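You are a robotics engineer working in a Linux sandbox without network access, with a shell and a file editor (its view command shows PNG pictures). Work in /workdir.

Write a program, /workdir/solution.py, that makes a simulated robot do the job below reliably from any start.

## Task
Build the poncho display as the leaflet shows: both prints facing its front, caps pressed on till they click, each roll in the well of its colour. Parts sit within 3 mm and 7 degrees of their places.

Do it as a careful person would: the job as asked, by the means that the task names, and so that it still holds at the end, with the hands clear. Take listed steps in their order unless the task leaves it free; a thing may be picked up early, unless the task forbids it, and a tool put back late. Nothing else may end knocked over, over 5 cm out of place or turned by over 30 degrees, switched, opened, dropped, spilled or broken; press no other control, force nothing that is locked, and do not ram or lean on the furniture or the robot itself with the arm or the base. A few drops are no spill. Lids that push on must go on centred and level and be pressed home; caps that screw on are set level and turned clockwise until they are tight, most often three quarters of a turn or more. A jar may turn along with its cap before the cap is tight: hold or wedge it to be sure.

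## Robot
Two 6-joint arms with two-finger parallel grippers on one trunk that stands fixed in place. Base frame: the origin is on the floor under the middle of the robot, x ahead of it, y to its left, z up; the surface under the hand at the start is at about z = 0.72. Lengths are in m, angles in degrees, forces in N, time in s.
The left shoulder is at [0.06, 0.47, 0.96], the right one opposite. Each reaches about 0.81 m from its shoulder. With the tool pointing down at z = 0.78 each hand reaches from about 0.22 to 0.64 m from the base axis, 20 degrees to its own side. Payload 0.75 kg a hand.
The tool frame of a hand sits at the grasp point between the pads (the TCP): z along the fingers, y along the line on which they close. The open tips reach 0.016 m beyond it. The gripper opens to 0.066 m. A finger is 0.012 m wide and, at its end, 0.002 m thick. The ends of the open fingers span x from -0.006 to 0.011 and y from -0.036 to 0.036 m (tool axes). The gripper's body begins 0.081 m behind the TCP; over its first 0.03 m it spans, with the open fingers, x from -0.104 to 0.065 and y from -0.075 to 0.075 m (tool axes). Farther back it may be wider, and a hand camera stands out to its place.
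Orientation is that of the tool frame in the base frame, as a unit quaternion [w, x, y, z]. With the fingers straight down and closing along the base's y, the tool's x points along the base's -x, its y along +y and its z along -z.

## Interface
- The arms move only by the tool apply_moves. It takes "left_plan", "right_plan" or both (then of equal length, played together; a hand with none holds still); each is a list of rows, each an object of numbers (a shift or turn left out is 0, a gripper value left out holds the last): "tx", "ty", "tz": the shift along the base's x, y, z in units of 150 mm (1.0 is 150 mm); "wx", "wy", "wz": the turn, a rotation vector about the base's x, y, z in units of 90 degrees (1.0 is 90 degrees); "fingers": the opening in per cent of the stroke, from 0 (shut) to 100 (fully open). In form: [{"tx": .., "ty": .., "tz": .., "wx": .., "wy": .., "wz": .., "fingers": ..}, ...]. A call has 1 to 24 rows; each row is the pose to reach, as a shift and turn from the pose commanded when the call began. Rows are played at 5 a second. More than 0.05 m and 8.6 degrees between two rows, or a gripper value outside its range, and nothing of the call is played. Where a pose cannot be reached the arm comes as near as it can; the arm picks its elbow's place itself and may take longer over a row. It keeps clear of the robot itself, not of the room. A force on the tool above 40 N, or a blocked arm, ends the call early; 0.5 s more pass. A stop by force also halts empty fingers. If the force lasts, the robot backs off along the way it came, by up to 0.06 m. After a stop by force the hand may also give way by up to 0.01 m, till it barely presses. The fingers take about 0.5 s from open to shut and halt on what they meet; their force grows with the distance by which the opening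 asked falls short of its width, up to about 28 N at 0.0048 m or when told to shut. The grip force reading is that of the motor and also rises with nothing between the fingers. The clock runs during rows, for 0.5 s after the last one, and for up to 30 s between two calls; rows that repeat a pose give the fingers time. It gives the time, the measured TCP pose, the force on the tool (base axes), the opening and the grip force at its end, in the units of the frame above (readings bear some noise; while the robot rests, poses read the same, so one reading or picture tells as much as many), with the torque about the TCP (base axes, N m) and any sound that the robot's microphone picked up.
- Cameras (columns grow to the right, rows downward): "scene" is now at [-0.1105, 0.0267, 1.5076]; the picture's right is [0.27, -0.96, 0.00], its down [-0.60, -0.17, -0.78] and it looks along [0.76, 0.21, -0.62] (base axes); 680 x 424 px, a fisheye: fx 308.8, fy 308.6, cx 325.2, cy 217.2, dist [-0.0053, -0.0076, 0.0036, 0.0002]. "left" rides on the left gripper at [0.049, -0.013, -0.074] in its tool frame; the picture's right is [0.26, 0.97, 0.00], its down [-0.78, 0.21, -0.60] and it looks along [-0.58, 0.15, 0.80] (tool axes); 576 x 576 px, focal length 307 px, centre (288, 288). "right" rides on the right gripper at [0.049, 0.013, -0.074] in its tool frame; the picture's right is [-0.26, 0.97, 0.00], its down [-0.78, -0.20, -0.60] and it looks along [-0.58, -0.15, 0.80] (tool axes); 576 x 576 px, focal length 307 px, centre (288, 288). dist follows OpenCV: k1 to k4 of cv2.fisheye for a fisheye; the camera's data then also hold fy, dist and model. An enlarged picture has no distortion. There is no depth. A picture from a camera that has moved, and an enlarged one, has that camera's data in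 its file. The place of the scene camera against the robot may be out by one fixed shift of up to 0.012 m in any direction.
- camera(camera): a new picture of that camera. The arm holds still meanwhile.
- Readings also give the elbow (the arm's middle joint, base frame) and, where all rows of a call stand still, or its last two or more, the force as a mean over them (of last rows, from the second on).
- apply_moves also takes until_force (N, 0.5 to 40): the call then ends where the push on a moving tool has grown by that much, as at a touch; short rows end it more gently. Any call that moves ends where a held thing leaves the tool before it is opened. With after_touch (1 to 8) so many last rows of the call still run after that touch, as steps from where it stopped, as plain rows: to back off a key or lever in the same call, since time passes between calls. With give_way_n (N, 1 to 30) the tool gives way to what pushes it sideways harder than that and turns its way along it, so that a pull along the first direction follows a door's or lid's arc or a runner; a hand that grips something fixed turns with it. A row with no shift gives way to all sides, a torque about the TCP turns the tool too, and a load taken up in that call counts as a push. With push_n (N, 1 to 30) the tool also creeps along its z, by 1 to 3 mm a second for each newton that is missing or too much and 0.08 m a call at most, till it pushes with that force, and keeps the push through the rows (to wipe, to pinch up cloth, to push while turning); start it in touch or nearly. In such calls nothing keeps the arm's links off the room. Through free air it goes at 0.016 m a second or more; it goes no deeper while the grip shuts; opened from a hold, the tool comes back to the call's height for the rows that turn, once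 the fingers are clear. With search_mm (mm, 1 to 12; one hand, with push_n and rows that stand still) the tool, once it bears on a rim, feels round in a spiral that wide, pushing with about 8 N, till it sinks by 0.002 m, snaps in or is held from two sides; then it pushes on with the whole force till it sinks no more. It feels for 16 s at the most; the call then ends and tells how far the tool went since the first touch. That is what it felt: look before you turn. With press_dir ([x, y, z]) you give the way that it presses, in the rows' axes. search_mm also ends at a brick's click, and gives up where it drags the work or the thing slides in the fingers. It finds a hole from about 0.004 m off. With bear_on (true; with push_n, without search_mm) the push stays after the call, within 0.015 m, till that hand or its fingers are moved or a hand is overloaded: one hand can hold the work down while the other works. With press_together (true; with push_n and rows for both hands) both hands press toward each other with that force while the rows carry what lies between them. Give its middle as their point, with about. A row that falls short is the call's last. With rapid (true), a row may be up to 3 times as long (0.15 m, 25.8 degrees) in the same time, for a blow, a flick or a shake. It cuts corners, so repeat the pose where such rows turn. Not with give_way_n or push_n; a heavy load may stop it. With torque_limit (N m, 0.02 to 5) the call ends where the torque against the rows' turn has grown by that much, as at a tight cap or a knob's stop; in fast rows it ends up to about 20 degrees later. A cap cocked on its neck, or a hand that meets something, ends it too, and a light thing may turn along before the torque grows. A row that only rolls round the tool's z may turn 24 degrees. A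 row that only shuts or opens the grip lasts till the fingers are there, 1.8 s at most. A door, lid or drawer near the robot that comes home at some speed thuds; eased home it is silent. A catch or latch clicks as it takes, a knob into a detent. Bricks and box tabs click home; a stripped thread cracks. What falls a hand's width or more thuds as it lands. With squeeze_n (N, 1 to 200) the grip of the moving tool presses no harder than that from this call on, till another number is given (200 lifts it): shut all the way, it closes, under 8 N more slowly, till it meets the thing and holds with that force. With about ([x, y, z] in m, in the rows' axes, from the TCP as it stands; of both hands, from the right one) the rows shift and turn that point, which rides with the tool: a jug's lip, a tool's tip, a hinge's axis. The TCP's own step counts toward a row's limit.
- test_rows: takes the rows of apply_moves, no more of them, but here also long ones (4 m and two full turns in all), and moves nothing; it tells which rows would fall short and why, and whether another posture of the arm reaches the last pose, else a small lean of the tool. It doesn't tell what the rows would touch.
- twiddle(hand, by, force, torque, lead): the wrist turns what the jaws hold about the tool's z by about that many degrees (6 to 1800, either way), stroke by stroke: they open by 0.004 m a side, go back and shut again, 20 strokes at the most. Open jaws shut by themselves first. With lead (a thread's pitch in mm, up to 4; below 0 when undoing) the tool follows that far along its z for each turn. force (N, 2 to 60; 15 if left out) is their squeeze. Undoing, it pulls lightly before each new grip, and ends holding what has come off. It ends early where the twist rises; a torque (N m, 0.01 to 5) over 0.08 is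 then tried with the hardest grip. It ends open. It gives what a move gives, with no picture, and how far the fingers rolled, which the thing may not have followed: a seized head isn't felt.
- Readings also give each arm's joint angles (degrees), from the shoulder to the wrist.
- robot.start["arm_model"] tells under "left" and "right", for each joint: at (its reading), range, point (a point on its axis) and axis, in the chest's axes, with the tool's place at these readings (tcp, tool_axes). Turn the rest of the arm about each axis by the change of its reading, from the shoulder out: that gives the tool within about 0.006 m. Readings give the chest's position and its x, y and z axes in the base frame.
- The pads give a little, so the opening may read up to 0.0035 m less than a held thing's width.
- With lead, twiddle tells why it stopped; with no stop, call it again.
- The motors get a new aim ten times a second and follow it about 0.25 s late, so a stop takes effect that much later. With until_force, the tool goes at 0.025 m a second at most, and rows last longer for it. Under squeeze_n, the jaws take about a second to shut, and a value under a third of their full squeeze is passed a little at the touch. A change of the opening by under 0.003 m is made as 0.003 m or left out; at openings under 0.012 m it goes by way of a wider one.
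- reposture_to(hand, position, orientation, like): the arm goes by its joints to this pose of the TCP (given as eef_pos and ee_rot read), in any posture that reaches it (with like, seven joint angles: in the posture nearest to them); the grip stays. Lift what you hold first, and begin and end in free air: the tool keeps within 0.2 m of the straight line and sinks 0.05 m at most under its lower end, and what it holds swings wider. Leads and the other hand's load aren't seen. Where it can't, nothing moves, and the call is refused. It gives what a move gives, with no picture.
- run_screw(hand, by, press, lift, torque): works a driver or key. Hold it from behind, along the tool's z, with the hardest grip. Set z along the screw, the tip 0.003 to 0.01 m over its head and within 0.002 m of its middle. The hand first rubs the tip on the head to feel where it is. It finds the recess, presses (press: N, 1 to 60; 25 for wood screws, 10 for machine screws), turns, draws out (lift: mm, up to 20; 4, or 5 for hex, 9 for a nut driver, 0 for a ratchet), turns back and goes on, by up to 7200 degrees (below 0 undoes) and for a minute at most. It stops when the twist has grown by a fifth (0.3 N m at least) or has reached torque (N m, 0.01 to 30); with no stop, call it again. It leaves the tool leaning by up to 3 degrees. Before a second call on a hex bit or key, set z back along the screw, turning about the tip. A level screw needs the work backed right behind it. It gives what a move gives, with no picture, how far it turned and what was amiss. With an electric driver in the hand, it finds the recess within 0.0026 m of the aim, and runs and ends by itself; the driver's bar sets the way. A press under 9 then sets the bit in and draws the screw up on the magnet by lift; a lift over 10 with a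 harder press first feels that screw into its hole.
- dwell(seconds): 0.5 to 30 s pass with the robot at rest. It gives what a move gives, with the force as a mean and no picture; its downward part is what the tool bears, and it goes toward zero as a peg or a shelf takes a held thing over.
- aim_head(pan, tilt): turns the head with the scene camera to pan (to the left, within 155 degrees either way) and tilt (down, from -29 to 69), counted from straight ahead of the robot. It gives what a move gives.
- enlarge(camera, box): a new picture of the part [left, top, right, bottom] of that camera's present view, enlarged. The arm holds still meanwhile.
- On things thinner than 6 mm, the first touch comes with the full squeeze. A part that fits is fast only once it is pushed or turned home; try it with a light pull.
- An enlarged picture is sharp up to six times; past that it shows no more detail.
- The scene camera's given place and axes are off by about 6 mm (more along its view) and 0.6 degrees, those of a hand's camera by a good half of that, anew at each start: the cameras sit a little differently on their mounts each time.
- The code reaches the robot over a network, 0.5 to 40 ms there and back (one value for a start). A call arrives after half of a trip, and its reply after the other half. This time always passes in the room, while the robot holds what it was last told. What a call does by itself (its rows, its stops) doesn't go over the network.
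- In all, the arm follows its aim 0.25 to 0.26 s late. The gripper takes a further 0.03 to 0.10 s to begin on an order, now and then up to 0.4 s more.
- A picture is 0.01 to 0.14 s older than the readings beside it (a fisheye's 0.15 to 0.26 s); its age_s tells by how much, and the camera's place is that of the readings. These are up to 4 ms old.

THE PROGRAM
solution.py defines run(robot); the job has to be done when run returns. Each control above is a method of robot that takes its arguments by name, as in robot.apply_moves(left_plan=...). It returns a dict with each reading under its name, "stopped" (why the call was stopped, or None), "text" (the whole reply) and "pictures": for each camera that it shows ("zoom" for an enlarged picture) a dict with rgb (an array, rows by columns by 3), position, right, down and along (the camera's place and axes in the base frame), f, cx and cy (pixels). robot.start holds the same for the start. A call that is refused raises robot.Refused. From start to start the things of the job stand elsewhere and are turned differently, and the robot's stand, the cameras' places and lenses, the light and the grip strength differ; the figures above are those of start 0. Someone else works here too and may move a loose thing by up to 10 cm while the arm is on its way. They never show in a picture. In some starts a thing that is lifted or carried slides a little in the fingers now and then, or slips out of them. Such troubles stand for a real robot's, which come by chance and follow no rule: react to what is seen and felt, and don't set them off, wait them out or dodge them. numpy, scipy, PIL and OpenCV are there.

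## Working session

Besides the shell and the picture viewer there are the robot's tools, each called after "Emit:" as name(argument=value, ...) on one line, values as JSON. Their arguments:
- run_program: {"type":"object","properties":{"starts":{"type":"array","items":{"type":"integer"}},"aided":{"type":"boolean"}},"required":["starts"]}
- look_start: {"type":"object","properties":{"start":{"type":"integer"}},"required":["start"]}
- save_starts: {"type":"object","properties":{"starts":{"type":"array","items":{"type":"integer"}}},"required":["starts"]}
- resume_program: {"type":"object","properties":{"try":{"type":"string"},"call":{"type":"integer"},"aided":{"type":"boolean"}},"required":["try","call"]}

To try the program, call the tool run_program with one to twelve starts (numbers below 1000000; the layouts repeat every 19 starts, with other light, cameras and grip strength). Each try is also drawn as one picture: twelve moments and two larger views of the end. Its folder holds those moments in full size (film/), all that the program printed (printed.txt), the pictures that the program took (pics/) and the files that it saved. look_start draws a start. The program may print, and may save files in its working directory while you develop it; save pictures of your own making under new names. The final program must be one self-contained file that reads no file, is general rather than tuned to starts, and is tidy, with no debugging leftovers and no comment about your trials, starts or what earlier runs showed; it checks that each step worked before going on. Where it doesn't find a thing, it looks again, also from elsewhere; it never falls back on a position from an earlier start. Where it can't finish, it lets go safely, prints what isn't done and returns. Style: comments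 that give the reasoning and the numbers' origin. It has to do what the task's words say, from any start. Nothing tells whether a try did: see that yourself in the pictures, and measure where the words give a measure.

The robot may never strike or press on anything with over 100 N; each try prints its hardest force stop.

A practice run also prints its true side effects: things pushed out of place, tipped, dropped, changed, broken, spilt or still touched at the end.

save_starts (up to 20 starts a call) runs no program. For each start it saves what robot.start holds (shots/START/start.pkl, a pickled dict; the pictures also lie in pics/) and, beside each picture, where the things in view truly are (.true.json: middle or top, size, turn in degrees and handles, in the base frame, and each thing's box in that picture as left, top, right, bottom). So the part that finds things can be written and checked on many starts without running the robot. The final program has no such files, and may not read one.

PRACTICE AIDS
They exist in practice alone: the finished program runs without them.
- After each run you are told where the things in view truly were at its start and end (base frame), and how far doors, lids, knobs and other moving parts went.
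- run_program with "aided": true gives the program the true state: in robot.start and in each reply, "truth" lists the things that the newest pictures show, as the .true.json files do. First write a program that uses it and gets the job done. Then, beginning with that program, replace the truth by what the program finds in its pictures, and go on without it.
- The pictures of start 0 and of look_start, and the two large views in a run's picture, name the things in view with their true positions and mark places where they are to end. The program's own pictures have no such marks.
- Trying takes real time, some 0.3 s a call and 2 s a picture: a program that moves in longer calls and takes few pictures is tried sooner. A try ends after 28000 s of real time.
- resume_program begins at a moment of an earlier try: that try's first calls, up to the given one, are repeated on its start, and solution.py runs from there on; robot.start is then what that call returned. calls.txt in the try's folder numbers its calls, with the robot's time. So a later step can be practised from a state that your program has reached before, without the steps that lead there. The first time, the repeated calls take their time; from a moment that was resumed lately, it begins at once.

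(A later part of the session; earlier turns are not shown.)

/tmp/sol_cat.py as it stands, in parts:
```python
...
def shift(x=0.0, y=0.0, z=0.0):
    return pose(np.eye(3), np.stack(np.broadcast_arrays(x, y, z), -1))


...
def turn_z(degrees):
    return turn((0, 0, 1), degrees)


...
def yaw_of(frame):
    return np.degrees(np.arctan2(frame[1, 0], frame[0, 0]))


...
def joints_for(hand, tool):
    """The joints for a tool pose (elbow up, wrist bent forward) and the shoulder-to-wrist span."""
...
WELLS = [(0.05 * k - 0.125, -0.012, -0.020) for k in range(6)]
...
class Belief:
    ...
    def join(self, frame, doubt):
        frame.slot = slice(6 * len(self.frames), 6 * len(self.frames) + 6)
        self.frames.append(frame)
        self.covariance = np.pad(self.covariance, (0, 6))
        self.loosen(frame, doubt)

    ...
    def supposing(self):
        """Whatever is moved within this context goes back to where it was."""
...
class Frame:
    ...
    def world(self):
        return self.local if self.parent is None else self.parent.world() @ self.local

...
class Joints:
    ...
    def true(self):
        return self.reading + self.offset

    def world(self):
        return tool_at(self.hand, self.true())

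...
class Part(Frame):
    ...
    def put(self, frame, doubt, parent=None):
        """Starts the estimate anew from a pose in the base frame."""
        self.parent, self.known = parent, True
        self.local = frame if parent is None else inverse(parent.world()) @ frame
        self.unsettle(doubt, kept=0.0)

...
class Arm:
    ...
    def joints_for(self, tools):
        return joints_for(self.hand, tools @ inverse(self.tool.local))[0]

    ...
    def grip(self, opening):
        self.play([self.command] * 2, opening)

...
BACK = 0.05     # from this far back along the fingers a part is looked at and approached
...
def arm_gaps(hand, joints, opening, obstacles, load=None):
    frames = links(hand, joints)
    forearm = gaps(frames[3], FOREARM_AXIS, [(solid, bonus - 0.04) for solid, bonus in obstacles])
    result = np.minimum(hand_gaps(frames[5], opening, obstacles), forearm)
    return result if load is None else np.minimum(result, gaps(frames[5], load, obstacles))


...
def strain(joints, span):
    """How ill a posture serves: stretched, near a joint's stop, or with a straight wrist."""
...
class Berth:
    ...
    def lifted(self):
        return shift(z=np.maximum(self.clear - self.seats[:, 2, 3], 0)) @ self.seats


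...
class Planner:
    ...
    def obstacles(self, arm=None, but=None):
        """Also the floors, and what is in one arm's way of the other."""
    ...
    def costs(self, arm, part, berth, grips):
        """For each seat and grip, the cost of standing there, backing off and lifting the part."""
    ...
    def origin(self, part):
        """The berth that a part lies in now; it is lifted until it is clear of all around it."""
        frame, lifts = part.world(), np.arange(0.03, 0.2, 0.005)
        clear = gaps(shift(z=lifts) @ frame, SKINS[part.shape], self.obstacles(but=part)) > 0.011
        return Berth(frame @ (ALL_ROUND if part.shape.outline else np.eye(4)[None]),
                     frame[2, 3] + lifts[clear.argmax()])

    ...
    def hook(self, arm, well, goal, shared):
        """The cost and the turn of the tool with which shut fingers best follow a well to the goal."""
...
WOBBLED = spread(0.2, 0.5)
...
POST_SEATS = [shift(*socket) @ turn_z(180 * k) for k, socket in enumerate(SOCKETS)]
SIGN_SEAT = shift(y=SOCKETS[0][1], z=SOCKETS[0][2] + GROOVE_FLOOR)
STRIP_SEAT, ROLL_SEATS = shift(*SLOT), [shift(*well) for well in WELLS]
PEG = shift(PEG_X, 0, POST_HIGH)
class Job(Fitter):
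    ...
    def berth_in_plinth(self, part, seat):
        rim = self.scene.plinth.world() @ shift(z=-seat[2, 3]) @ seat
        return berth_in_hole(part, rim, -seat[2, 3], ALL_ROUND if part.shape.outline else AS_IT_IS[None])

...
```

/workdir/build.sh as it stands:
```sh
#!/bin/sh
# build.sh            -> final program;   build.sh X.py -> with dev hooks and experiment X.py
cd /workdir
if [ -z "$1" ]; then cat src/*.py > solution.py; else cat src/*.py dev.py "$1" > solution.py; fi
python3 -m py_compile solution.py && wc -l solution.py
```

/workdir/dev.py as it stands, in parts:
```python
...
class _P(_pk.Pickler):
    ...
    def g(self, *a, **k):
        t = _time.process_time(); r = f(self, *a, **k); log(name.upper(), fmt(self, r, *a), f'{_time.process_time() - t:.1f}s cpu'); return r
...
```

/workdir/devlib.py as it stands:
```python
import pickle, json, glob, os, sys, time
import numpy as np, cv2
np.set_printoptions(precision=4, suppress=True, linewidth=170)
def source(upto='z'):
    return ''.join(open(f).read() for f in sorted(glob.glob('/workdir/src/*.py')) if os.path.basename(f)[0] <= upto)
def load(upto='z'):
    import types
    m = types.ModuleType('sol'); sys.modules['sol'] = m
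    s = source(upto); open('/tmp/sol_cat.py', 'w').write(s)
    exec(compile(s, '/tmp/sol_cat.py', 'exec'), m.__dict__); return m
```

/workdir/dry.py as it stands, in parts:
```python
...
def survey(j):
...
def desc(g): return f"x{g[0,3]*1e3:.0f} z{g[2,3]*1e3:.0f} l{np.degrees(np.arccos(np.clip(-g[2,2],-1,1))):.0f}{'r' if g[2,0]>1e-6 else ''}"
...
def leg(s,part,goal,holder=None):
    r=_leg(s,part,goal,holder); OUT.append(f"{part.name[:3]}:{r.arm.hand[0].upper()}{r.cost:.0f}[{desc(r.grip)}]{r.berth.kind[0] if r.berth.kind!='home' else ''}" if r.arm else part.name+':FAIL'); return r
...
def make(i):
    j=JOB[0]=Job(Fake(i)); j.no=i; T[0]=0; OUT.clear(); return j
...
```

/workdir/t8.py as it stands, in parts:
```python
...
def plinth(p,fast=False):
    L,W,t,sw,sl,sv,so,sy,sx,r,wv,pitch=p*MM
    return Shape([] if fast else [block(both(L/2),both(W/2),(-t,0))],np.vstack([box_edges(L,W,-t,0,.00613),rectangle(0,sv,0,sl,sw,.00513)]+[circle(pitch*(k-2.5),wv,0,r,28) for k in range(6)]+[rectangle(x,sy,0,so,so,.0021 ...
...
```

```bash
cd /workdir; cat src/a_geometry.py src/b_shapes.py; cat a10.py; cat dev.py
```

```text
"""Builds the poncho display in the leaflet's order: posts, sign, caps, strip, rolls.

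The arms are soft and their readings are degrees off, while the fits have half a millimetre of
play. So one Kalman filter holds the errors of the arms and cameras together with the poses of
all parts, and is fed by matching the parts' edges in the pictures. A planner picks hand and
grip for each part, and sets a part down for a new grip where no single grip will do.

Lengths are in metres. Poses are 4 x 4 matrices; a small change of pose is a twist, a shift
followed by a rotation vector. Angles are in radians, but for the turn_* helpers and leans.
"""
import itertools
from contextlib import contextmanager, suppress
from dataclasses import dataclass, field

import cv2
import numpy as np
from scipy.optimize import linear_sum_assignment
from scipy.sparse.csgraph import dijkstra
from scipy.spatial import ConvexHull
from scipy.spatial.transform import Rotation

MM = 0.001
DEG = np.pi / 180


class Trouble(Exception):
    """A step did not work out; the text says what was seen or felt."""


# ---------------------------------------------------------------------------------- poses

def spin(vector):
    vector = np.asarray(vector, float)
    return Rotation.from_rotvec(vector.reshape(-1, 3)).as_matrix().reshape(vector.shape + (3,))


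def pose(rotation, place):
    rotation, place = np.asarray(rotation, float), np.asarray(place, float)
    result = np.zeros(np.broadcast_shapes(rotation.shape[:-2], place.shape[:-1]) + (4, 4))
    result[..., :3, :3], result[..., :3, 3], result[..., 3, 3] = rotation, place, 1
    return result


def shift(x=0.0, y=0.0, z=0.0):
    return pose(np.eye(3), np.stack(np.broadcast_arrays(x, y, z), -1))


def turn(axis, degrees):
    return pose(spin(np.multiply.outer(np.radians(degrees), axis)), np.zeros(3))


def turn_x(degrees):
    return turn((1, 0, 0), degrees)


def turn_y(degrees):
    return turn((0, 1, 0), degrees)


def turn_z(degrees):
    return turn((0, 0, 1), degrees)


def inverse(frame):
    back = np.swapaxes(frame[..., :3, :3], -1, -2)
    return pose(back, -(back @ frame[..., :3, 3:])[..., 0])


def carry(frame, points):
    """The points, given in a frame (or in each of a stack of frames), in that frame's parent."""
    return points @ np.swapaxes(frame[..., :3, :3], -1, -2) + frame[..., None, :3, 3]


def twist(change):
    return pose(spin(change[..., 3:]), change[..., :3])


def untwist(frame):
    turns = Rotation.from_matrix(frame[..., :3, :3].reshape(-1, 3, 3)).as_rotvec()
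    return np.concatenate([frame[..., :3, 3], turns.reshape(frame.shape[:-2] + (3,))], -1)


def adjoint(frame):
    """Takes a twist given in a frame to that frame's parent."""
    rotation, result = frame[:3, :3], np.zeros((6, 6))
    result[:3, :3] = result[3:, 3:] = rotation
    result[:3, 3:] = np.cross(frame[:3, 3], rotation.T).T
    return result


def wrench(point, force):
    return np.r_[force, np.cross(point, force)]


def apart(first, second):
    """Distance and angle between two poses."""
    change = untwist(inverse(first) @ second)
    return np.linalg.norm(change[..., :3], axis=-1), np.linalg.norm(change[..., 3:], axis=-1)


def between(first, second, shares):
    """Poses on the straight way from one pose to another."""
    return first @ twist(np.multiply.outer(shares, untwist(inverse(first) @ second)))


def yaw_of(frame):
    return np.degrees(np.arctan2(frame[1, 0], frame[0, 0]))


def tilt_of(frame):
    return np.degrees(np.arccos(np.clip(frame[2, 2], -1, 1)))


def wrapped(degrees, period=360):
    return (degrees + period / 2) % period - period / 2


def unit(vectors):
    return vectors / (np.linalg.norm(vectors, axis=-1, keepdims=True) + 1e-12)


def spread(shifts, turns):
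    """Covariance of a pose from standard deviations in millimetres and degrees."""
    return np.diag(np.r_[np.ones(3) * shifts * MM, np.ones(3) * turns * DEG] ** 2)


# --------------------------------------------------------------------------------- solids

@dataclass
class Solid:
    """A convex body, for telling what hides what and what would touch what."""
    corners: np.ndarray
    planes: np.ndarray

    @classmethod
    def around(cls, points):
        points = np.array(points, float)
        hull = ConvexHull(points)
        return cls(points[hull.vertices], np.unique(hull.equations.round(6), axis=0))

    def at(self, frame):
        return Solid(carry(frame, self.corners), self.planes @ inverse(frame))

    def gap(self, points):
        """Distance of points from the body; near its edges a little less than the truth."""
        return (self.planes[:, :3] @ points.T + self.planes[:, 3:]).max(0)

    def hides(self, eye, points, grown):
        """Which of the points the body, grown by a margin, hides from an eye."""
        start = self.planes[:, :3] @ eye + self.planes[:, 3] - grown
        rate = self.planes[:, :3] @ (points - eye).T
        share = -start[:, None] / np.where(np.abs(rate) < 1e-12, 1e-12, rate)
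        enters = np.where(rate < 0, share, 0).max(0)
        leaves = np.where(rate < 0, 1, share).min(0)
        return np.maximum(enters, 0) < np.minimum(leaves, 1)

    def skin(self, step):
        """Points on the surface, about a step apart, with all corners among them."""
        points = []
        for a, b, c in self.corners[ConvexHull(self.corners).simplices]:
            count = int(max(np.linalg.norm([a - b, b - c, c - a], axis=1)) / step * 2) + 1
            points += [a + (b - a) * i / count + (c - a) * j / count
                       for i in range(count + 1) for j in range(count + 1 - i)]
        points = np.array(points)
        on_faces = (np.abs(self.planes[:, :3] @ points.T + self.planes[:, 3:]) < 1e-5).sum(0)
        points = np.vstack([self.corners, points[np.argsort(-on_faces, kind='stable')]])
        kept, free = [], np.ones(len(points), bool)
        for index, point in enumerate(points):
            if free[index] or index < len(self.corners):
                kept.append(point)
                free &= np.linalg.norm(points - point, axis=1) > 0.8 * step
        return np.array(kept)


def block(xs, ys, zs):
    return Solid.around(list(itertools.product(xs, ys, zs)))


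def round_solid(outline, sides=12):
    """A body of revolution about z from (radius, height) pairs."""
    angles = np.arange(sides) * 2 * np.pi / sides
    return Solid.around([(r * np.cos(a), r * np.sin(a), z) for r, z in outline for a in angles])


def both(value):
    return -value, value


# ------------------------------------------------------------------------------- the arms

# Link lengths and joint ranges as robot.start["arm_model"] gives them; its third joint is fixed.
SIDE = {'left': 1, 'right': -1}
UPPER_ARM = np.array([0.05955, 0.0, 0.3])
FOREARM, HAND = 0.3, 0.19974
LOWEST = np.radians([-175, -104, 2, -175, 0, -175])
HIGHEST = np.radians([175, 70, 178, 175, 126, 175])


def shoulder(hand):
    return np.array([0.06, 0.47 * SIDE[hand], 0.96])


def links(hand, joints):
    """The frame after each of the six joints; the last one is the tool's."""
    q, sign = np.degrees(np.moveaxis(joints, -1, 0)), -SIDE[hand]
    steps = [shift(*shoulder(hand)) @ turn_z(sign * q[0]), turn_y(q[1]),
             shift(*UPPER_ARM) @ turn_y(q[2]), turn_z(sign * q[3]),
             shift(z=FOREARM) @ turn_y(q[4]), turn_z(sign * q[5]) @ shift(z=HAND)]
    return list(itertools.accumulate(steps, np.matmul))


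def tool_at(hand, joints):
    return links(hand, joints)[-1]


def jacobian(hand, joints):
    """The twist of the tool, in the base frame, for a turn of each joint."""
    frames, sign = links(hand, joints), -SIDE[hand]
    axes = [sign * f[:3, 2] if k in (0, 3, 5) else f[:3, 1] for k, f in enumerate(frames)]
    return np.array([np.r_[np.cross(f[:3, 3], axis), axis] for f, axis in zip(frames, axes)]).T


def joints_for(hand, tool):
    """The joints for a tool pose (elbow up, wrist bent forward) and the shoulder-to-wrist span."""
    wrist = tool[..., :3, 3] - HAND * tool[..., :3, 2] - shoulder(hand)
    span, upper = np.linalg.norm(wrist, axis=-1), np.linalg.norm(UPPER_ARM)
    crank = np.arctan2(UPPER_ARM[0], UPPER_ARM[2])
    bend = np.arccos(np.clip((span ** 2 - upper ** 2 - FOREARM ** 2) / (2 * upper * FOREARM), -1, 1))
    swing = np.arctan2(wrist[..., 1], wrist[..., 0])
    lift = (np.arctan2(np.hypot(wrist[..., 0], wrist[..., 1]), wrist[..., 2]) - crank
            - np.arctan2(FOREARM * np.sin(bend), upper + FOREARM * np.cos(bend)))
    rest = inverse(turn_z(swing / DEG) @ turn_y((lift + bend + crank) / DEG)) @ tool
    sign = -SIDE[hand]
    return np.stack([sign * swing, lift, bend + crank,
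                     sign * np.arctan2(rest[..., 1, 2], rest[..., 0, 2]),
                     np.arccos(np.clip(rest[..., 2, 2], -1, 1)),
                     sign * np.arctan2(rest[..., 2, 1], -rest[..., 2, 0])], -1), span


def attitude(heading, lean, rolled=False):
    """The tool leaning from straight down toward a heading, its jaws level.

    The hand camera is on the lower side, or on the upper one if the tool is rolled over."""
    return turn_z(heading) @ turn_y(180 - np.asarray(lean)) @ turn_z(180 * np.asarray(rolled))


# The gripper in the tool frame: the task's figures, and the rest as the scene camera shows it.
STROKE, TIP = 0.066, 0.016
FINGER = Solid.around([(x, y, z) for xs, thick, z in (((-0.006, 0.011), 0.003, TIP),
                                                      ((-0.020, 0.030), 0.033, -0.055),
                                                      ((-0.020, 0.030), 0.036, -0.081))
                       for x in xs for y in (0, thick)])
MIRROR = np.diag([1.0, -1.0, 1.0, 1.0])
HOUSING = [
    Solid.around([(x, y, z) for z in (-0.081, -0.105) for wide, long in ((0.02, 0.075), (0.032, 0.04))
                  for x in both(wide) for y in both(long)]),
    block((0.030, 0.068), both(0.026), (-0.066, -0.100)),
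    block((-0.104, -0.030), both(0.023), (-0.081, -0.135)),
    block(both(0.035), both(0.04), (-0.105, -0.23)),
]
UPPER_SOLID = block((-0.035, 0.095), both(0.04), (-0.03, 0.33))
FORE_SOLID = block(both(0.032), both(0.036), (0.0, 0.31))
# The robot's own platform, and the turrets that the arms stand on.
TRUNK = [block((-0.4, 0.184), both(0.62), (0.5, 0.833))] + [
    block((-0.04, 0.15), (0.37 * side, 0.57 * side), (0.8, 1.0)) for side in SIDE.values()]


def fingers(opening):
    return [FINGER.at(side @ shift(y=opening / 2)) for side in (np.eye(4), MIRROR)]


# ------------------------------------------------------------------------------ the parts

# All sizes are measured on the parts. The board's top is the floor that everything stands on.
BOARD_TOP, TABLE_TOP, PLINTH_HIGH = 0.729, 0.720, 0.040
# In the plinth's frame: origin in the middle of its top, x along it, the front toward -y.
SOCKETS = [(x, 0.050, -0.020) for x in both(0.140)]
WELLS = [(0.05 * k - 0.125, -0.012, -0.020) for k in range(6)]
SLOT = (0.0, -0.058, -0.012)
# In a post's frame: origin in the middle of its foot, the groove toward +x.
POST_HIGH, GROOVE_FLOOR, PEG_X, PEG_HIGH = 0.158, 0.020, -0.002, 0.009

# Hue, its tolerance, and the ranges of saturation and brightness with the board's grey as 1.
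COLOURS = {
    'grey': (0, 400, (-1, 0.17), (0.62, 1.45)),
    'teal': (174, 16, (0.28, 0.75), (0.25, 2.0)),
    'cream': (0, 400, (-1, 0.26), (1.05, 9)),
    'wood': (37, 14, (0.15, 0.52), (0.8, 9)),
    'ochre': (39, 6, (0.5, 0.92), (0.25, 1.9)),
    'red': (0, 13, (0.45, 2), (0.5, 9)),
    'orange': (26, 8, (0.5, 2), (0.7, 9)),
    'yellow': (51, 8, (0.45, 2), (0.8, 9)),
    'green': (127, 22, (0.35, 2), (0.4, 9)),
    'blue': (220, 16, (0.4, 2), (0.4, 9)),
    'purple': (272, 22, (0.35, 2), (0.4, 9)),
}
ROLL_COLOURS = ['red', 'orange', 'yellow', 'green', 'blue', 'purple']


def line(*corners, step=0.003):
    """Samples along a chain of straight edges, as rows of point and direction."""
    rows = []
    for start, end in itertools.pairwise(np.array(corners, float)):
        length = np.linalg.norm(end - start)
        count = max(2, int(length / step))
        # The last millimetres are left out: at a corner the next edge blurs this one.
        shares = 0.5 + ((np.arange(count) + 0.5) / count - 0.5) * max(0.5, 1 - 0.003 / length)
        rows.append(np.c_[start + np.outer(shares, end - start), np.tile(unit(end - start), (count, 1))])
    return np.vstack(rows)


def rectangle(x, y, z, long, wide, step=0.003):
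    return line(*[(x + a * long / 2, y + b * wide / 2, z)
                  for a, b in ((-1, -1), (1, -1), (1, 1), (-1, 1), (-1, -1))], step=step)


def box_edges(long, wide, low, high, step=0.003):
    return np.vstack([rectangle(0, 0, z, long, wide, step) for z in (low, high)] + [
        line((x, y, low), (x, y, high), step=step) for x in both(long / 2) for y in both(wide / 2)])


def circle(x, y, z, radius, count=36):
    a = np.arange(count) * 2 * np.pi / count
    return np.c_[x + radius * np.cos(a), y + radius * np.sin(a), 0 * a + z, -np.sin(a), np.cos(a), 0 * a]


def lattice(xs, ys, zs):
    return np.array(list(itertools.product(xs, ys, zs)), float)


@dataclass(eq=False)
class Shape:
    """One kind of part, with its origin in the middle of its foot and z up."""
    solids: list
    creases: np.ndarray             # sharp edges
    coloured: np.ndarray            # points that show the part's colour from any side
    outline: tuple = ()             # (radius, height) along a round part's wall
    width: float = 0.0              # between the jaws
    opening: float = 0.0            # of the jaws on the way to and from it
    high: float = 0.0
    stand: list = field(default_factory=list)   # what holds it on the board
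    sure: float = 0.5               # the share of its edges that a picture has to show

    def edges(self, eye):
        """The creases, and the contour that a round wall shows to an eye in the part's frame."""
        if not self.outline:
            return self.creases
        wall = line(*[(r, 0, z) for r, z in self.outline], step=0.002)
        r, z, out, up = wall[:, 0], wall[:, 2], wall[:, 5], -wall[:, 3]
        cosine = (r - up * (eye[2] - z) / np.maximum(out, 1e-6)) / max(np.hypot(*eye[:2]), 1e-6)
        rows = [self.creases]
        for side in (-1, 1):
            a = np.arctan2(eye[1], eye[0]) + side * np.arccos(np.clip(cosine, -1, 1))
            points = np.c_[r * np.cos(a), r * np.sin(a), z]
            normals = np.c_[out * np.cos(a), out * np.sin(a), up]
            rows.append(np.c_[points, unit(np.cross(normals, points - eye))][np.abs(cosine) < 0.97])
        return np.vstack(rows)


def plate(long, high, feet, colour_heights):
    """A 5 mm plate along x with its print toward -y, between two pairs of blocks."""
    return Shape([block(both(long / 2), both(0.0025), (0, high))], box_edges(long, 0.005, 0, high),
                 lattice(np.linspace(-0.45, 0.45, 13) * long, [0], colour_heights),
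                 width=0.005, opening=0.026, high=high,
                 stand=[block((x - 0.009, x + 0.009), both(0.02), (0, 0.018)) for x in both(feet)])


def post_edges():
    half, lip, flare, back = 0.011, 0.00315, 0.006, 0.003
    rows = [rectangle(0, 0, 0, 0.022, 0.022), circle(PEG_X, 0, POST_HIGH + PEG_HIGH, 0.0026, 10),
            line(*[(x, y, POST_HIGH) for x, y in ((half, flare), (half, half), (-half, half), (-half, -half),
                                                  (half, -half), (half, -flare))], step=0.002),
            line((back, -half, POST_HIGH), (back, half, POST_HIGH), step=0.002)]
    rows += [line((x, y, 0), (x, y, POST_HIGH), step=0.005) for x in both(half) for y in both(half)]
    for side in (-1, 1):
        rows += [line((half, side * lip, GROOVE_FLOOR), (half, side * lip, POST_HIGH - 0.007), step=0.005),
                 line((half, side * lip, POST_HIGH - 0.007), (half, side * flare, POST_HIGH),
                      (back, side * flare, POST_HIGH), step=0.002)]
    return np.vstack(rows)


BOARD = Shape([block(both(0.42), both(0.17), (-0.009, 0))], rectangle(0, 0, 0, 0.84, 0.34, 0.008),
              lattice(np.linspace(-0.4, 0.4, 11), np.linspace(-0.15, 0.15, 5), [0]))
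PLINTH = Shape(
    [block(both(0.165), both(0.072), (-0.028, 0))],
    np.vstack([box_edges(0.330, 0.144, -0.028, 0, 0.006), rectangle(*SLOT[:2], 0, 0.202, 0.0058, 0.005)]
              + [circle(x, y, 0, 0.0244, 28) for x, y, _ in WELLS]
              + [rectangle(x, y, 0, 0.0228, 0.0228, 0.002) for x, y, _ in SOCKETS]),
    lattice(np.linspace(-0.155, 0.155, 12), (-0.045, 0.025, 0.067), [0]),
    sure=0.75)      # a shift by one well leaves two thirds of its edges in place
SIGN = plate(0.272, 0.136, 0.085, (0.025, 0.045, 0.128))
STRIP = plate(0.200, 0.040, 0.070, (0.010, 0.031))
POST = Shape([block(both(0.011), both(0.011), (0, POST_HIGH)),
              round_solid([(0.004, POST_HIGH), (0.0026, POST_HIGH + PEG_HIGH)], 8).at(shift(PEG_X))],
             post_edges(), lattice(both(0.007), both(0.007), np.linspace(0.03, 0.155, 8)),
             width=0.022, opening=0.046, high=POST_HIGH + PEG_HIGH,
             stand=[block(both(0.019), both(0.019), (0, 0.018))])
CAP_OUTLINE = [(0.0155, 0), (0.0155, 0.012), (0.005, 0.026), (0.001, 0.034)]
CAP = Shape([round_solid(CAP_OUTLINE[:2]), round_solid([(0.011, 0.012), CAP_OUTLINE[-1]], 8)],
            np.vstack([circle(0, 0, z, radius) for radius, z in CAP_OUTLINE[:2]]),
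            np.vstack([circle(0, 0, 0.006, 0.011, 10)[:, :3], lattice([0], [0], (0.008, 0.015, 0.022))]),
            outline=CAP_OUTLINE, width=0.031, opening=0.054, high=0.034)
# A roll's top is rounded off; the label's two borders are its only sharp edges.
ROLL_OUTLINE = [(0.019, 0)] + [(0.0122 + 0.0068 * np.cos(a), 0.0882 + 0.0068 * np.sin(a))
                               for a in np.radians(np.arange(0, 91, 9))]
ROLL = Shape([round_solid(ROLL_OUTLINE[:2] + ROLL_OUTLINE[-1:])],
             np.vstack([circle(0, 0, z, 0.0192) for z in (0.040, 0.070)]),
             np.vstack([circle(0, 0, z, 0.012, 8)[:, :3] for z in (0.010, 0.026, 0.078, 0.090)]),
             outline=ROLL_OUTLINE, width=0.038, opening=0.058, high=0.095,
             stand=[round_solid([(0.026, 0), (0.026, 0.010)])])
PLATES = (SIGN, STRIP)
from dry import *
Planner.leg=_leg if False else __import__('dry')._leg
i=int(sys.argv[1]); j=make(i); j.survey(); sc=j.scene; pl=j.planner; j.rolls=sc.rolls
now=sc.plinth.world(); print('now',now[:2,3],yaw_of(now),'board',sc.board.world()[:2,3],'strip',sc.strip.world()[:2,3],'sign',sc.sign.world()[:2,3])
loose=[s for p in sc.parts[1:] for s in p.solids()]; obs=[(s,0) for s in loose+sc.fixtures()]
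def goalcost(part,berth):
    g,l=GRIPS[part.shape]; return min((pl.costs(a,part,berth,g).min(0)+l).min() for a in sc.arms)
for yaw in map(float,sys.argv[2].split(',')):
  for x in np.arange(.50,.561,.015):
    row=[]
    for y in (0.0,0.025,0.05,0.075):
        place=shift(x,y,now[2,3])@turn_z(yaw)
        if gaps(place[None],PLINTH_SKIN,obs)[0]<.010: row.append('      blocked       '); continue
        with sc.belief.supposing():
            sc.plinth.local=place
            for part, seat in zip([sc.sign, *sc.posts, *sc.caps], [SIGN_SEAT, *POST_SEATS, *POST_SEATS @ PEG]): part.put(place @ seat, WOBBLED)
            s=pl.leg(sc.strip,j.berth_in_plinth(sc.strip,STRIP_SEAT)).cost
            sc.strip.put(place@STRIP_SEAT,WOBBLED)
            r=[goalcost(sc.rolls[k],j.berth_in_plinth(sc.rolls[k],ROLL_SEATS[k])) for k in (1,2,3,4)]
        row.append(f's{s:3.0f} r'+''.join(f'{c:4.0f}' for c in r))
    print(f'yaw{yaw:4.0f} x{x:.3f}',' | '.join(row),flush=True)


# ===================================================================== development hooks
import pickle as _pk, time as _time, io as _io, traceback as _tb, os as _os
np.set_printoptions(precision=2, suppress=True, linewidth=200)
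class _Log:
    f = open('dev.txt', 'w'); bin = open('dev.pkl', 'wb'); calls = 0; t = 0; views = 0; truth = None; cpu0 = _time.process_time(); quiet = 0
def log(*a):
    print(f'[{_Log.calls:3d} {_Log.t:5.0f}s]', *a, file=_Log.f, flush=True)
def dump(*a): _pk.dump(a, _Log.bin); _Log.bin.flush()
class _Robot:
    def __init__(s, r): s._r = r; s.start = r.start; s.Refused = r.Refused
    def __getattr__(s, name):
        def call(**kw):
            try: rep = getattr(s._r, name)(**kw)
            except Exception as e: log('REFUSED', name, str(e)[:300]); raise
            finally: _Log.calls += 1
            t0 = _Log.t; _Log.t = rep.get('time_s', _Log.t)
            if rep.get('truth'): _Log.truth = rep['truth']
            if name not in ('enlarge', 'camera'):
                if name == 'reposture_to' and _Log.calls > 3:
                    h = kw['hand']; log('   reposture', h, f'{_Log.t - t0:.1f}s moved', ((np.array(rep[h + '_eef_pos']) - _Log.last[h + '_eef_pos']) * 1e3).round(1))
                _Log.last = rep
                extra = [l for l in rep['text'].split('\n') if l and not l.startswith(('time_s', 'left_', 'right_', 'chest', 'head', 'left joints allow', 'right joints allow', 'stops so far'))]
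                if extra or rep['stopped']: log('   text:', name, extra, rep['stopped'] if rep['stopped'] not in extra else '')
            return rep
        return call
def mmdeg(T): x = untwist(T); return np.r_[x[:3] * 1e3, np.degrees(x[3:])].round(1)
_view = Scene.view
def _view2(self, points, arm=None):
    v = _view(self, points, arm); _Log.views += 1; v.no = _Log.views; v.cam = arm.hand if arm else 'scene'
    dump('view', v.no, v.cam, _Log.calls, cv2.imencode('.jpg', v.rgb[..., ::-1], [1, 94])[1].tobytes(), v.focal, v.centre, v.eye.world(), _Log.truth); return v
Scene.view = _view2
_fit = Scene.fit
_SH = {BOARD: 'BOARD', PLINTH: 'PLINTH', SIGN: 'SIGN', STRIP: 'STRIP', POST: 'POST', CAP: 'CAP', ROLL: 'ROLL'}
def _fit2(self, view, part, doubt=None):
    import sys
    t = _time.process_time(); m = _fit(self, view, part, doubt); dt = _time.process_time() - t
    if sys._getframe(1).f_code.co_name == 'audit' and (m.share > part.shape.sure or not tells(m, part)): return m
    exp = inverse(view.eye.world()) @ part.world(); cov = self.covers(view, part)
    E = visible_edges(view, part.shape, m.relative, cov)
    d = self.belief.doubt(part, view.eye) + spread(0.2, 0.1) if doubt is None else doubt
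    dump('fit', view.no, part.name, _SH[part.shape], exp, d, m.relative, m.share, E.astype(np.float32), [(s.corners.astype(np.float32), s.planes.astype(np.float32), g) for s, g in cov])
    log(f'   fit v{view.no} {view.cam[0]} {part.name} n={m.count} share={m.share:.2f} d={mmdeg(inverse(exp) @ m.relative)} {dt:.1f}s')
    return m
Scene.fit = _fit2
_follow = Arm.follow
def _follow2(self, path, speed=1.0, opening=None, free=True):
    q0 = self.joints.reading.copy(); t0 = _Log.t
    try: _follow(self, path, speed, opening, free)
    finally:
        goal = np.array(path[-1]); T = tool_at(self.hand, goal); e = (self.joints.world()[:3, 3] - T[:3, 3]) * 1e3
        cmd = joints_for(self.hand, self.command)[0]
        dump('move', self.hand, q0, np.array(path) - self.joints.offset, cmd, self.joints.reading.copy(), free, speed, self.width)
        log(f'   {self.hand[0]} move {_Log.t - t0:.1f}s to {T[:3, 3].round(3).tolist()} err {e.round(1)} dq {np.degrees(self.joints.true() - goal).round(2)} w={self.width * 1e3:.1f} F={_Log.last[self.hand + "_ft_force"]}')
Arm.follow = _follow2
_run = Arm.run
def _run2(self, rows, opening=None, forces=None):
    r = _run(self, rows, opening, forces)
    if forces is not None and abs(forces[-1][2]) + abs(forces[0][2]) > 0:
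        log(f'   {self.hand[0]} push {np.round(forces[-1], 1)} err {((self.joints.world() - tool_at(self.hand, rows[-1]))[:3, 3] * 1e3).round(1)} w={self.width * 1e3:.1f} F={_Log.last[self.hand + "_ft_force"]}')
    return r
Arm.run = _run2
class _P(_pk.Pickler):
    def persistent_id(s, o):
        if isinstance(o, _Robot): return ('robot',)
        if isinstance(o, Shape): return ('g', _SH[o])
        if isinstance(o, type) and globals().get(o.__name__) is o and o.__module__ == Scene.__module__: return ('g', o.__name__)
    def reducer_override(s, o):
        if not isinstance(o, (type, Shape, _Robot)) and type(o).__module__ == Scene.__module__ and hasattr(o, '__dict__') and not callable(o): return (object.__new__, (type(o),), o.__dict__)
        return NotImplemented
def checkpoint(job, tag):
    _P(open(f'ck_{_Log.calls}_{tag}.pkl', 'wb')).dump((job, _Log.calls, _Log.views)); log('CHECKPOINT', tag, 'cpu', round(_time.process_time() - _Log.cpu0))
def restore(robot, path):
    class U(_pk.Unpickler):
        def persistent_load(s, p): return robot if p[0] == 'robot' else globals()[p[1]]
    job, _Log.calls, _Log.views = U(open(path, 'rb')).load(); return job

def _trace(cls, name, fmt):
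    f = getattr(cls, name)
    def g(self, *a, **k):
        t = _time.process_time(); r = f(self, *a, **k); log(name.upper(), fmt(self, r, *a), f'{_time.process_time() - t:.1f}s cpu'); return r
    g.__name__ = name; setattr(cls, name, g)
def _desc(g): return f"x{g[0,3]*1e3:.0f} z{g[2,3]*1e3:.0f} lean{np.degrees(np.arccos(np.clip(-g[2,2], -1, 1))):.0f} head{np.degrees(np.arctan2(g[1,2],g[0,2])):.0f}{' rolled' if g[2,0]>1e-6 else ''}"
def _at(p): return f'{p.name} at {p.world()[:3, 3].round(3).tolist()} yaw {yaw_of(p.world()):.0f} tilt {tilt_of(p.world()):.0f}'
_trace(Planner, 'leg', lambda s, r, part, *a: f'{part.name} cost {r.cost:.1f} ' + (f'{r.arm.hand} {r.berth.kind} [{_desc(r.grip)}]' + (f' -> [{_desc(r.next_grip)}]' if r.next_grip is not None else '') if r.arm else ''))
_trace(Planner, "hook", lambda s, r, arm, well, *a: f"{arm.hand} well {well[0,3]*1e3:.0f} cost {r[0]:.1f} {_desc(r[1])}")
_trace(Job, "burden", lambda s, r, place: f"{place[:2, 3].round(3).tolist()} {yaw_of(place):.0f} {r:.1f}")
_trace(Fitter, 'height_over', lambda s, r, part, frame: f'{part.name} {r*1e3:.1f} rel {mmdeg(inverse(frame) @ part.world())}')
_trace(Arm, 'haul', lambda s, r, tool, force: f'{s.hand} lag {r[0]*1e3:.1f} err {((s.tool.world()[:3,3]-tool[:3,3])*1e3).round(1)} force {np.round(force, 1)} F {_Log.last[s.hand+"_ft_force"]}')
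_trace(Arm, 'grip', lambda s, r, o: f'{s.hand} {o*1e3:.0f} -> {s.width*1e3:.1f}')
_trace(Scene, 'confirm', lambda s, r, views, part, *a: f'{part.name} {r:.0f}' + (f' grip [{_desc(inverse(part.local))}] {mmdeg(part.local)[:3]}' if part.parent in [x.tool for x in s.arms] else ''))
_trace(Scene, 'find', lambda s, r, part, *a: _at(part) if r else part.name + ' not found')
_trace(Scene, 'well_colours', lambda s, r: [x.colour for x in r])
_trace(Job, 'sits', lambda s, r, part, seat, *a: f'{part.name} {r} {mmdeg(inverse(s.scene.plinth.world() @ seat) @ part.world())}')
_trace(Part, 'lose', lambda s, r: _at(s))
_back = Handler.back_out
def _back2(self): log('TROUBLE', _tb.format_exc()[-700:]); _back(self)
Handler.back_out = _back2
_attempt = Job.attempt
def _attempt2(self, task, *a):
    _Log.step += 1
    if _Log.step <= getattr(self, 'done', 0): return True
    if _Log.step > STOP: return True
    log('STEP', _Log.step, task.__name__, [getattr(x, 'hand', x) for x in a]); r = _attempt(self, task, *a)
    self.done = _Log.step; checkpoint(self, f'step{_Log.step}'); return r
Job.attempt = _attempt2; _Log.step = 0; STOP = 999; RESUME = None
def run(robot):
    robot = _Robot(robot)
    try: (restore(robot, RESUME) if RESUME else Job(robot)).build()
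    except Exception:
        log(_tb.format_exc()); print(_tb.format_exc()[-600:])
```

View /workdir/shots/14/pics/000_scene.png

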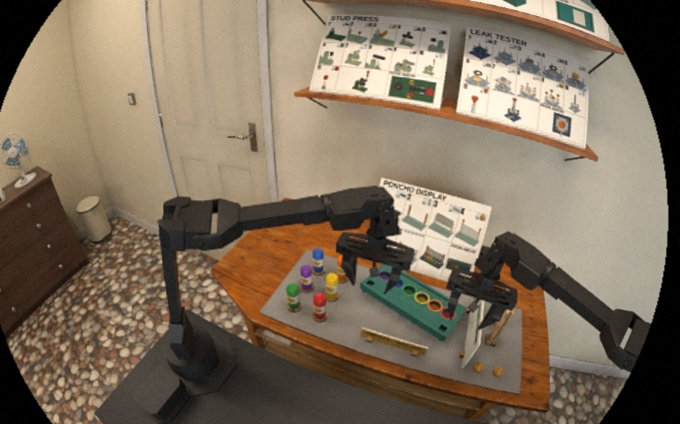

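```bash
cd /workdir; python3 - <<'E'
import json
for i in (14,0,2,3,6,11,17,18):
    tr=json.load(open(f'shots/{i}/pics/000_scene.true.json'))['things']
    print(i,'; '.join(f"{t['name'][:10]} {t['centre'][0]:.3f},{t['centre'][1]:.3f},{t['yaw']:.0f}" for t in tr))
E
```

```text
14 display pl 0.567,0.033,70; display si 0.509,-0.172,-180; shelf stri 0.389,0.048,-90; grooved po 0.584,-0.252,-180; grooved po 0.499,-0.252,-180; red poncho 0.404,0.288,-90; orange pon 0.584,0.288,-90; yellow pon 0.494,0.288,-90; green ponc 0.403,0.378,-90; blue ponch 0.583,0.378,-90; purple pon 0.493,0.378,-90; drop cap 0.390,-0.221,-77; drop cap 0.390,-0.287,-46; grey parts 0.504,0.048,-90
0 display pl 0.493,0.007,82; display si 0.453,-0.233,179; shelf stri 0.335,-0.012,-91; grooved po 0.527,-0.314,179; grooved po 0.442,-0.313,179; red poncho 0.353,0.228,-91; orange pon 0.533,0.226,-91; yellow pon 0.443,0.227,-91; green ponc 0.355,0.318,-91; blue ponch 0.534,0.316,-91; purple pon 0.445,0.317,-91; drop cap 0.347,-0.297,89; drop cap 0.363,-0.356,109; grey parts 0.450,-0.013,-91
2 display pl 0.456,0.043,84; display si 0.400,-0.208,179; shelf stri 0.283,0.014,-91; grooved po 0.474,-0.289,179; grooved po 0.389,-0.288,179; red poncho 0.301,0.254,-91; orange pon 0.481,0.251,-91; yellow pon 0.391,0.252,-91; green ponc 0.302,0.344,-91; blue ponch 0.482,0.341,-91; purple pon 0.392,0.342,-91; drop cap 0.307,-0.270,-47; drop cap 0.293,-0.341,89; grey parts 0.398,0.012,-91; poncho dis 0.722,0.005,-91
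3 display pl 0.487,0.055,75; display si 0.452,-0.180,178; shelf stri 0.339,0.044,-92; grooved po 0.525,-0.263,178; grooved po 0.440,-0.260,178; red poncho 0.362,0.283,-92; orange pon 0.542,0.277,-92; yellow pon 0.452,0.280,-92; green ponc 0.365,0.373,-92; blue ponch 0.545,0.367,-92; purple pon 0.455,0.370,-92; drop cap 0.365,-0.217,-81; drop cap 0.343,-0.312,88; grey parts 0.454,0.040,-92
6 display pl 0.496,0.037,104; display si 0.405,-0.210,-180; shelf stri 0.285,0.010,-90; grooved po 0.480,-0.290,-180; grooved po 0.395,-0.290,-180; red poncho 0.300,0.250,-90; orange pon 0.480,0.250,-90; yellow pon 0.390,0.250,-90; green ponc 0.300,0.340,-90; blue ponch 0.480,0.340,-90; purple pon 0.390,0.340,-90; drop cap 0.300,-0.275,90; drop cap 0.300,-0.345,90; grey parts 0.400,0.010,-90; poncho dis 0.745,0.034,-87
11 display pl 0.479,0.024,73; display si 0.453,-0.218,179; shelf stri 0.335,0.003,-91; grooved po 0.528,-0.299,179; grooved po 0.443,-0.298,179; red poncho 0.353,0.243,-91; orange pon 0.533,0.241,-91; yellow pon 0.443,0.242,-91; green ponc 0.353,0.333,-91; blue ponch 0.533,0.331,-91; purple pon 0.443,0.332,-91; drop cap 0.350,-0.256,104; drop cap 0.347,-0.352,89; grey parts 0.450,0.002,-91
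17 display pl 0.489,-0.006,109; display si 0.395,-0.220,179; shelf stri 0.277,0.001,-91; grooved po 0.469,-0.301,179; grooved po 0.384,-0.300,179; red poncho 0.295,0.241,-91; orange pon 0.475,0.239,-91; yellow pon 0.385,0.240,-91; green ponc 0.296,0.331,-91; blue ponch 0.476,0.329,-91; purple pon 0.386,0.330,-91; drop cap 0.289,-0.253,-174; drop cap 0.269,-0.353,30; grey parts 0.392,0.000,-91
18 display pl 0.599,-0.077,-94; display si 0.493,-0.330,-180; shelf stri 0.373,-0.110,-90; grooved po 0.568,-0.410,-180; grooved po 0.483,-0.410,-180; red poncho 0.388,0.130,-90; orange pon 0.568,0.130,-90; yellow pon 0.478,0.130,-90; green ponc 0.388,0.220,-90; blue ponch 0.568,0.220,-90; purple pon 0.478,0.220,-90; drop cap 0.388,-0.395,90; drop cap 0.386,-0.454,89; grey parts 0.488,-0.110,-90
--- ctx4: refactor finished (Job.build/attempt/audit/back_out); dry.py N = offline dry run (logic + planner); dev.py has run() with RESUME/STOP
```

```bash
cd /workdir; cat > a11.py <<'E'
from dry import *
import dry
Planner.leg=dry._leg
j=make(14); j.survey(); sc=j.scene; pl=j.planner; j.rolls=sc.rolls
now=sc.plinth.world()
def br(arm,part,berth,grip):
    c=pl.costs(arm,part,berth,grip[None])[:,0]; k=c.argmin()
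    seated=berth.seats[k]@grip; st=np.stack([seated,seated@shift(z=-BACK),berth.lifted()[k]@grip])
    q,sp=joints_for(arm.hand,st); g=arm_gaps(arm.hand,q,part.shape.opening,pl.obstacles(but=part))
    return f'{c[k]:.1f} (strain {strain(q,sp).max():.1f} span {sp.max():.3f} gap {g.min()*1e3:.0f} q {np.degrees(q[0]).round().astype(int).tolist()})'
for x,y,yaw in [(.53,.05,90),(.53,.05,80),(.545,.05,75),(.545,.05,90)]:
    place=shift(x,y,now[2,3])@turn_z(yaw)
    with sc.belief.supposing():
        sc.plinth.local=place
        for part, seat in zip([sc.sign, *sc.posts, *sc.caps], [SIGN_SEAT, *POST_SEATS, *POST_SEATS @ PEG]): part.put(place @ seat, WOBBLED)
        goal=j.berth_in_plinth(sc.strip,STRIP_SEAT); L=pl.leg(sc.strip,goal)
        print(x,y,yaw,'cost',round(L.cost,1),L.arm.hand,L.berth.kind,desc(L.grip))
        print('   take',br(L.arm,sc.strip,pl.origin(sc.strip),L.grip))
        print('   to',br(L.arm,sc.strip,L.berth,L.grip), L.berth.seats[0][:2,3], yaw_of(L.berth.seats[0]))
        if L.next_grip is not None:
            print('   from',desc(L.next_grip),br(L.arm,sc.strip,L.berth,L.next_grip)); print('   goal',br(L.arm,sc.strip,goal,L.next_grip))
        sc.strip.put(place@STRIP_SEAT,WOBBLED)
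        for p,s in zip([sc.sign, *sc.posts, *sc.caps,sc.strip], [SIGN_SEAT, *POST_SEATS, *POST_SEATS @ PEG,STRIP_SEAT]): p.put(place@s,WOBBLED,sc.plinth)
        G=shift(.495,.055,now[2,3])@turn_z(90)
        wells = sorted((shift(x, y) for x, y, _ in WELLS), key=lambda well: -(place @ well)[1, 3])
        print('   hooks',[(a.hand[0],k,round(pl.hook(a,wells[k],G,True)[0],1)) for a,k in [(sc.arms[0],0),(sc.arms[0],1),(sc.arms[1],5),(sc.arms[1],4)]])
E
./build.sh; python3 a11.py
```

```text
2372 solution.py
0.53 0.05 90 cost 21.2 left shift x-53 z33 l33r
   take 3.4 (strain 0.2 span 0.420 gap 5 q [38, 37, 103, 58, 30, 79])
   to 2.9 (strain 0.0 span 0.302 gap 5 q [-8, 25, 132, 54, 42, 35]) [0.354 0.348] -90.00000000000001
   from x80 z33 l44 0.4 (strain 0.0 span 0.477 gap 11 q [49, 45, 94, -28, 79, 154])
   goal 5.2 (strain 1.8 span 0.566 gap 5 q [21, 61, 53, 49, 59, -93])
   hooks [('l', 0, np.float64(5.0)), ('l', 1, np.float64(inf)), ('r', 5, np.float64(3.6)), ('r', 4, np.float64(inf))]
0.53 0.05 80 cost 17.4 right shift x0 z33 l11
   take 7.2 (strain 3.5 span 0.583 gap 4 q [56, 63, 44, 7, 65, -37])
   to 0.0 (strain 0.0 span 0.415 gap 24 q [38, 32, 106, -16, 44, 109]) [ 0.404 -0.252] 119.99999999999999
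   from x-80 z33 l55r 0.2 (strain 0.1 span 0.490 gap 12 q [1, 51, 88, 47, 80, 35])
   goal 2.3 (strain 1.7 span 0.558 gap 10 q [29, 62, 57, 68, 43, 83])
   hooks [('l', 0, np.float64(inf)), ('l', 1, np.float64(inf)), ('r', 5, np.float64(2.9)), ('r', 4, np.float64(inf))]
0.545 0.05 75 cost 12.9 right shift x-27 z33 l22
   take 2.6 (strain 2.5 span 0.574 gap 12 q [55, 61, 49, 16, 53, -43])
   to 0.0 (strain 0.0 span 0.417 gap 23 q [39, 34, 105, -30, 48, 121]) [ 0.404 -0.252] 119.99999999999999
   from x-80 z33 l55r 0.2 (strain 0.1 span 0.490 gap 12 q [1, 51, 88, 47, 80, 35])
   goal 1.9 (strain 1.2 span 0.552 gap 10 q [29, 60, 60, 71, 38, 84])
   hooks [('l', 0, np.float64(inf)), ('l', 1, np.float64(inf)), ('r', 5, np.float64(2.9)), ('r', 4, np.float64(inf))]Traceback (most recent call last):
  File "/workdir/a11.py", line 17, in <module>
    print(x,y,yaw,'cost',round(L.cost,1),L.arm.hand,L.berth.kind,desc(L.grip))
                                         ^^^^^^^^^^
AttributeError: 'NoneType' object has no attribute 'hand'
```

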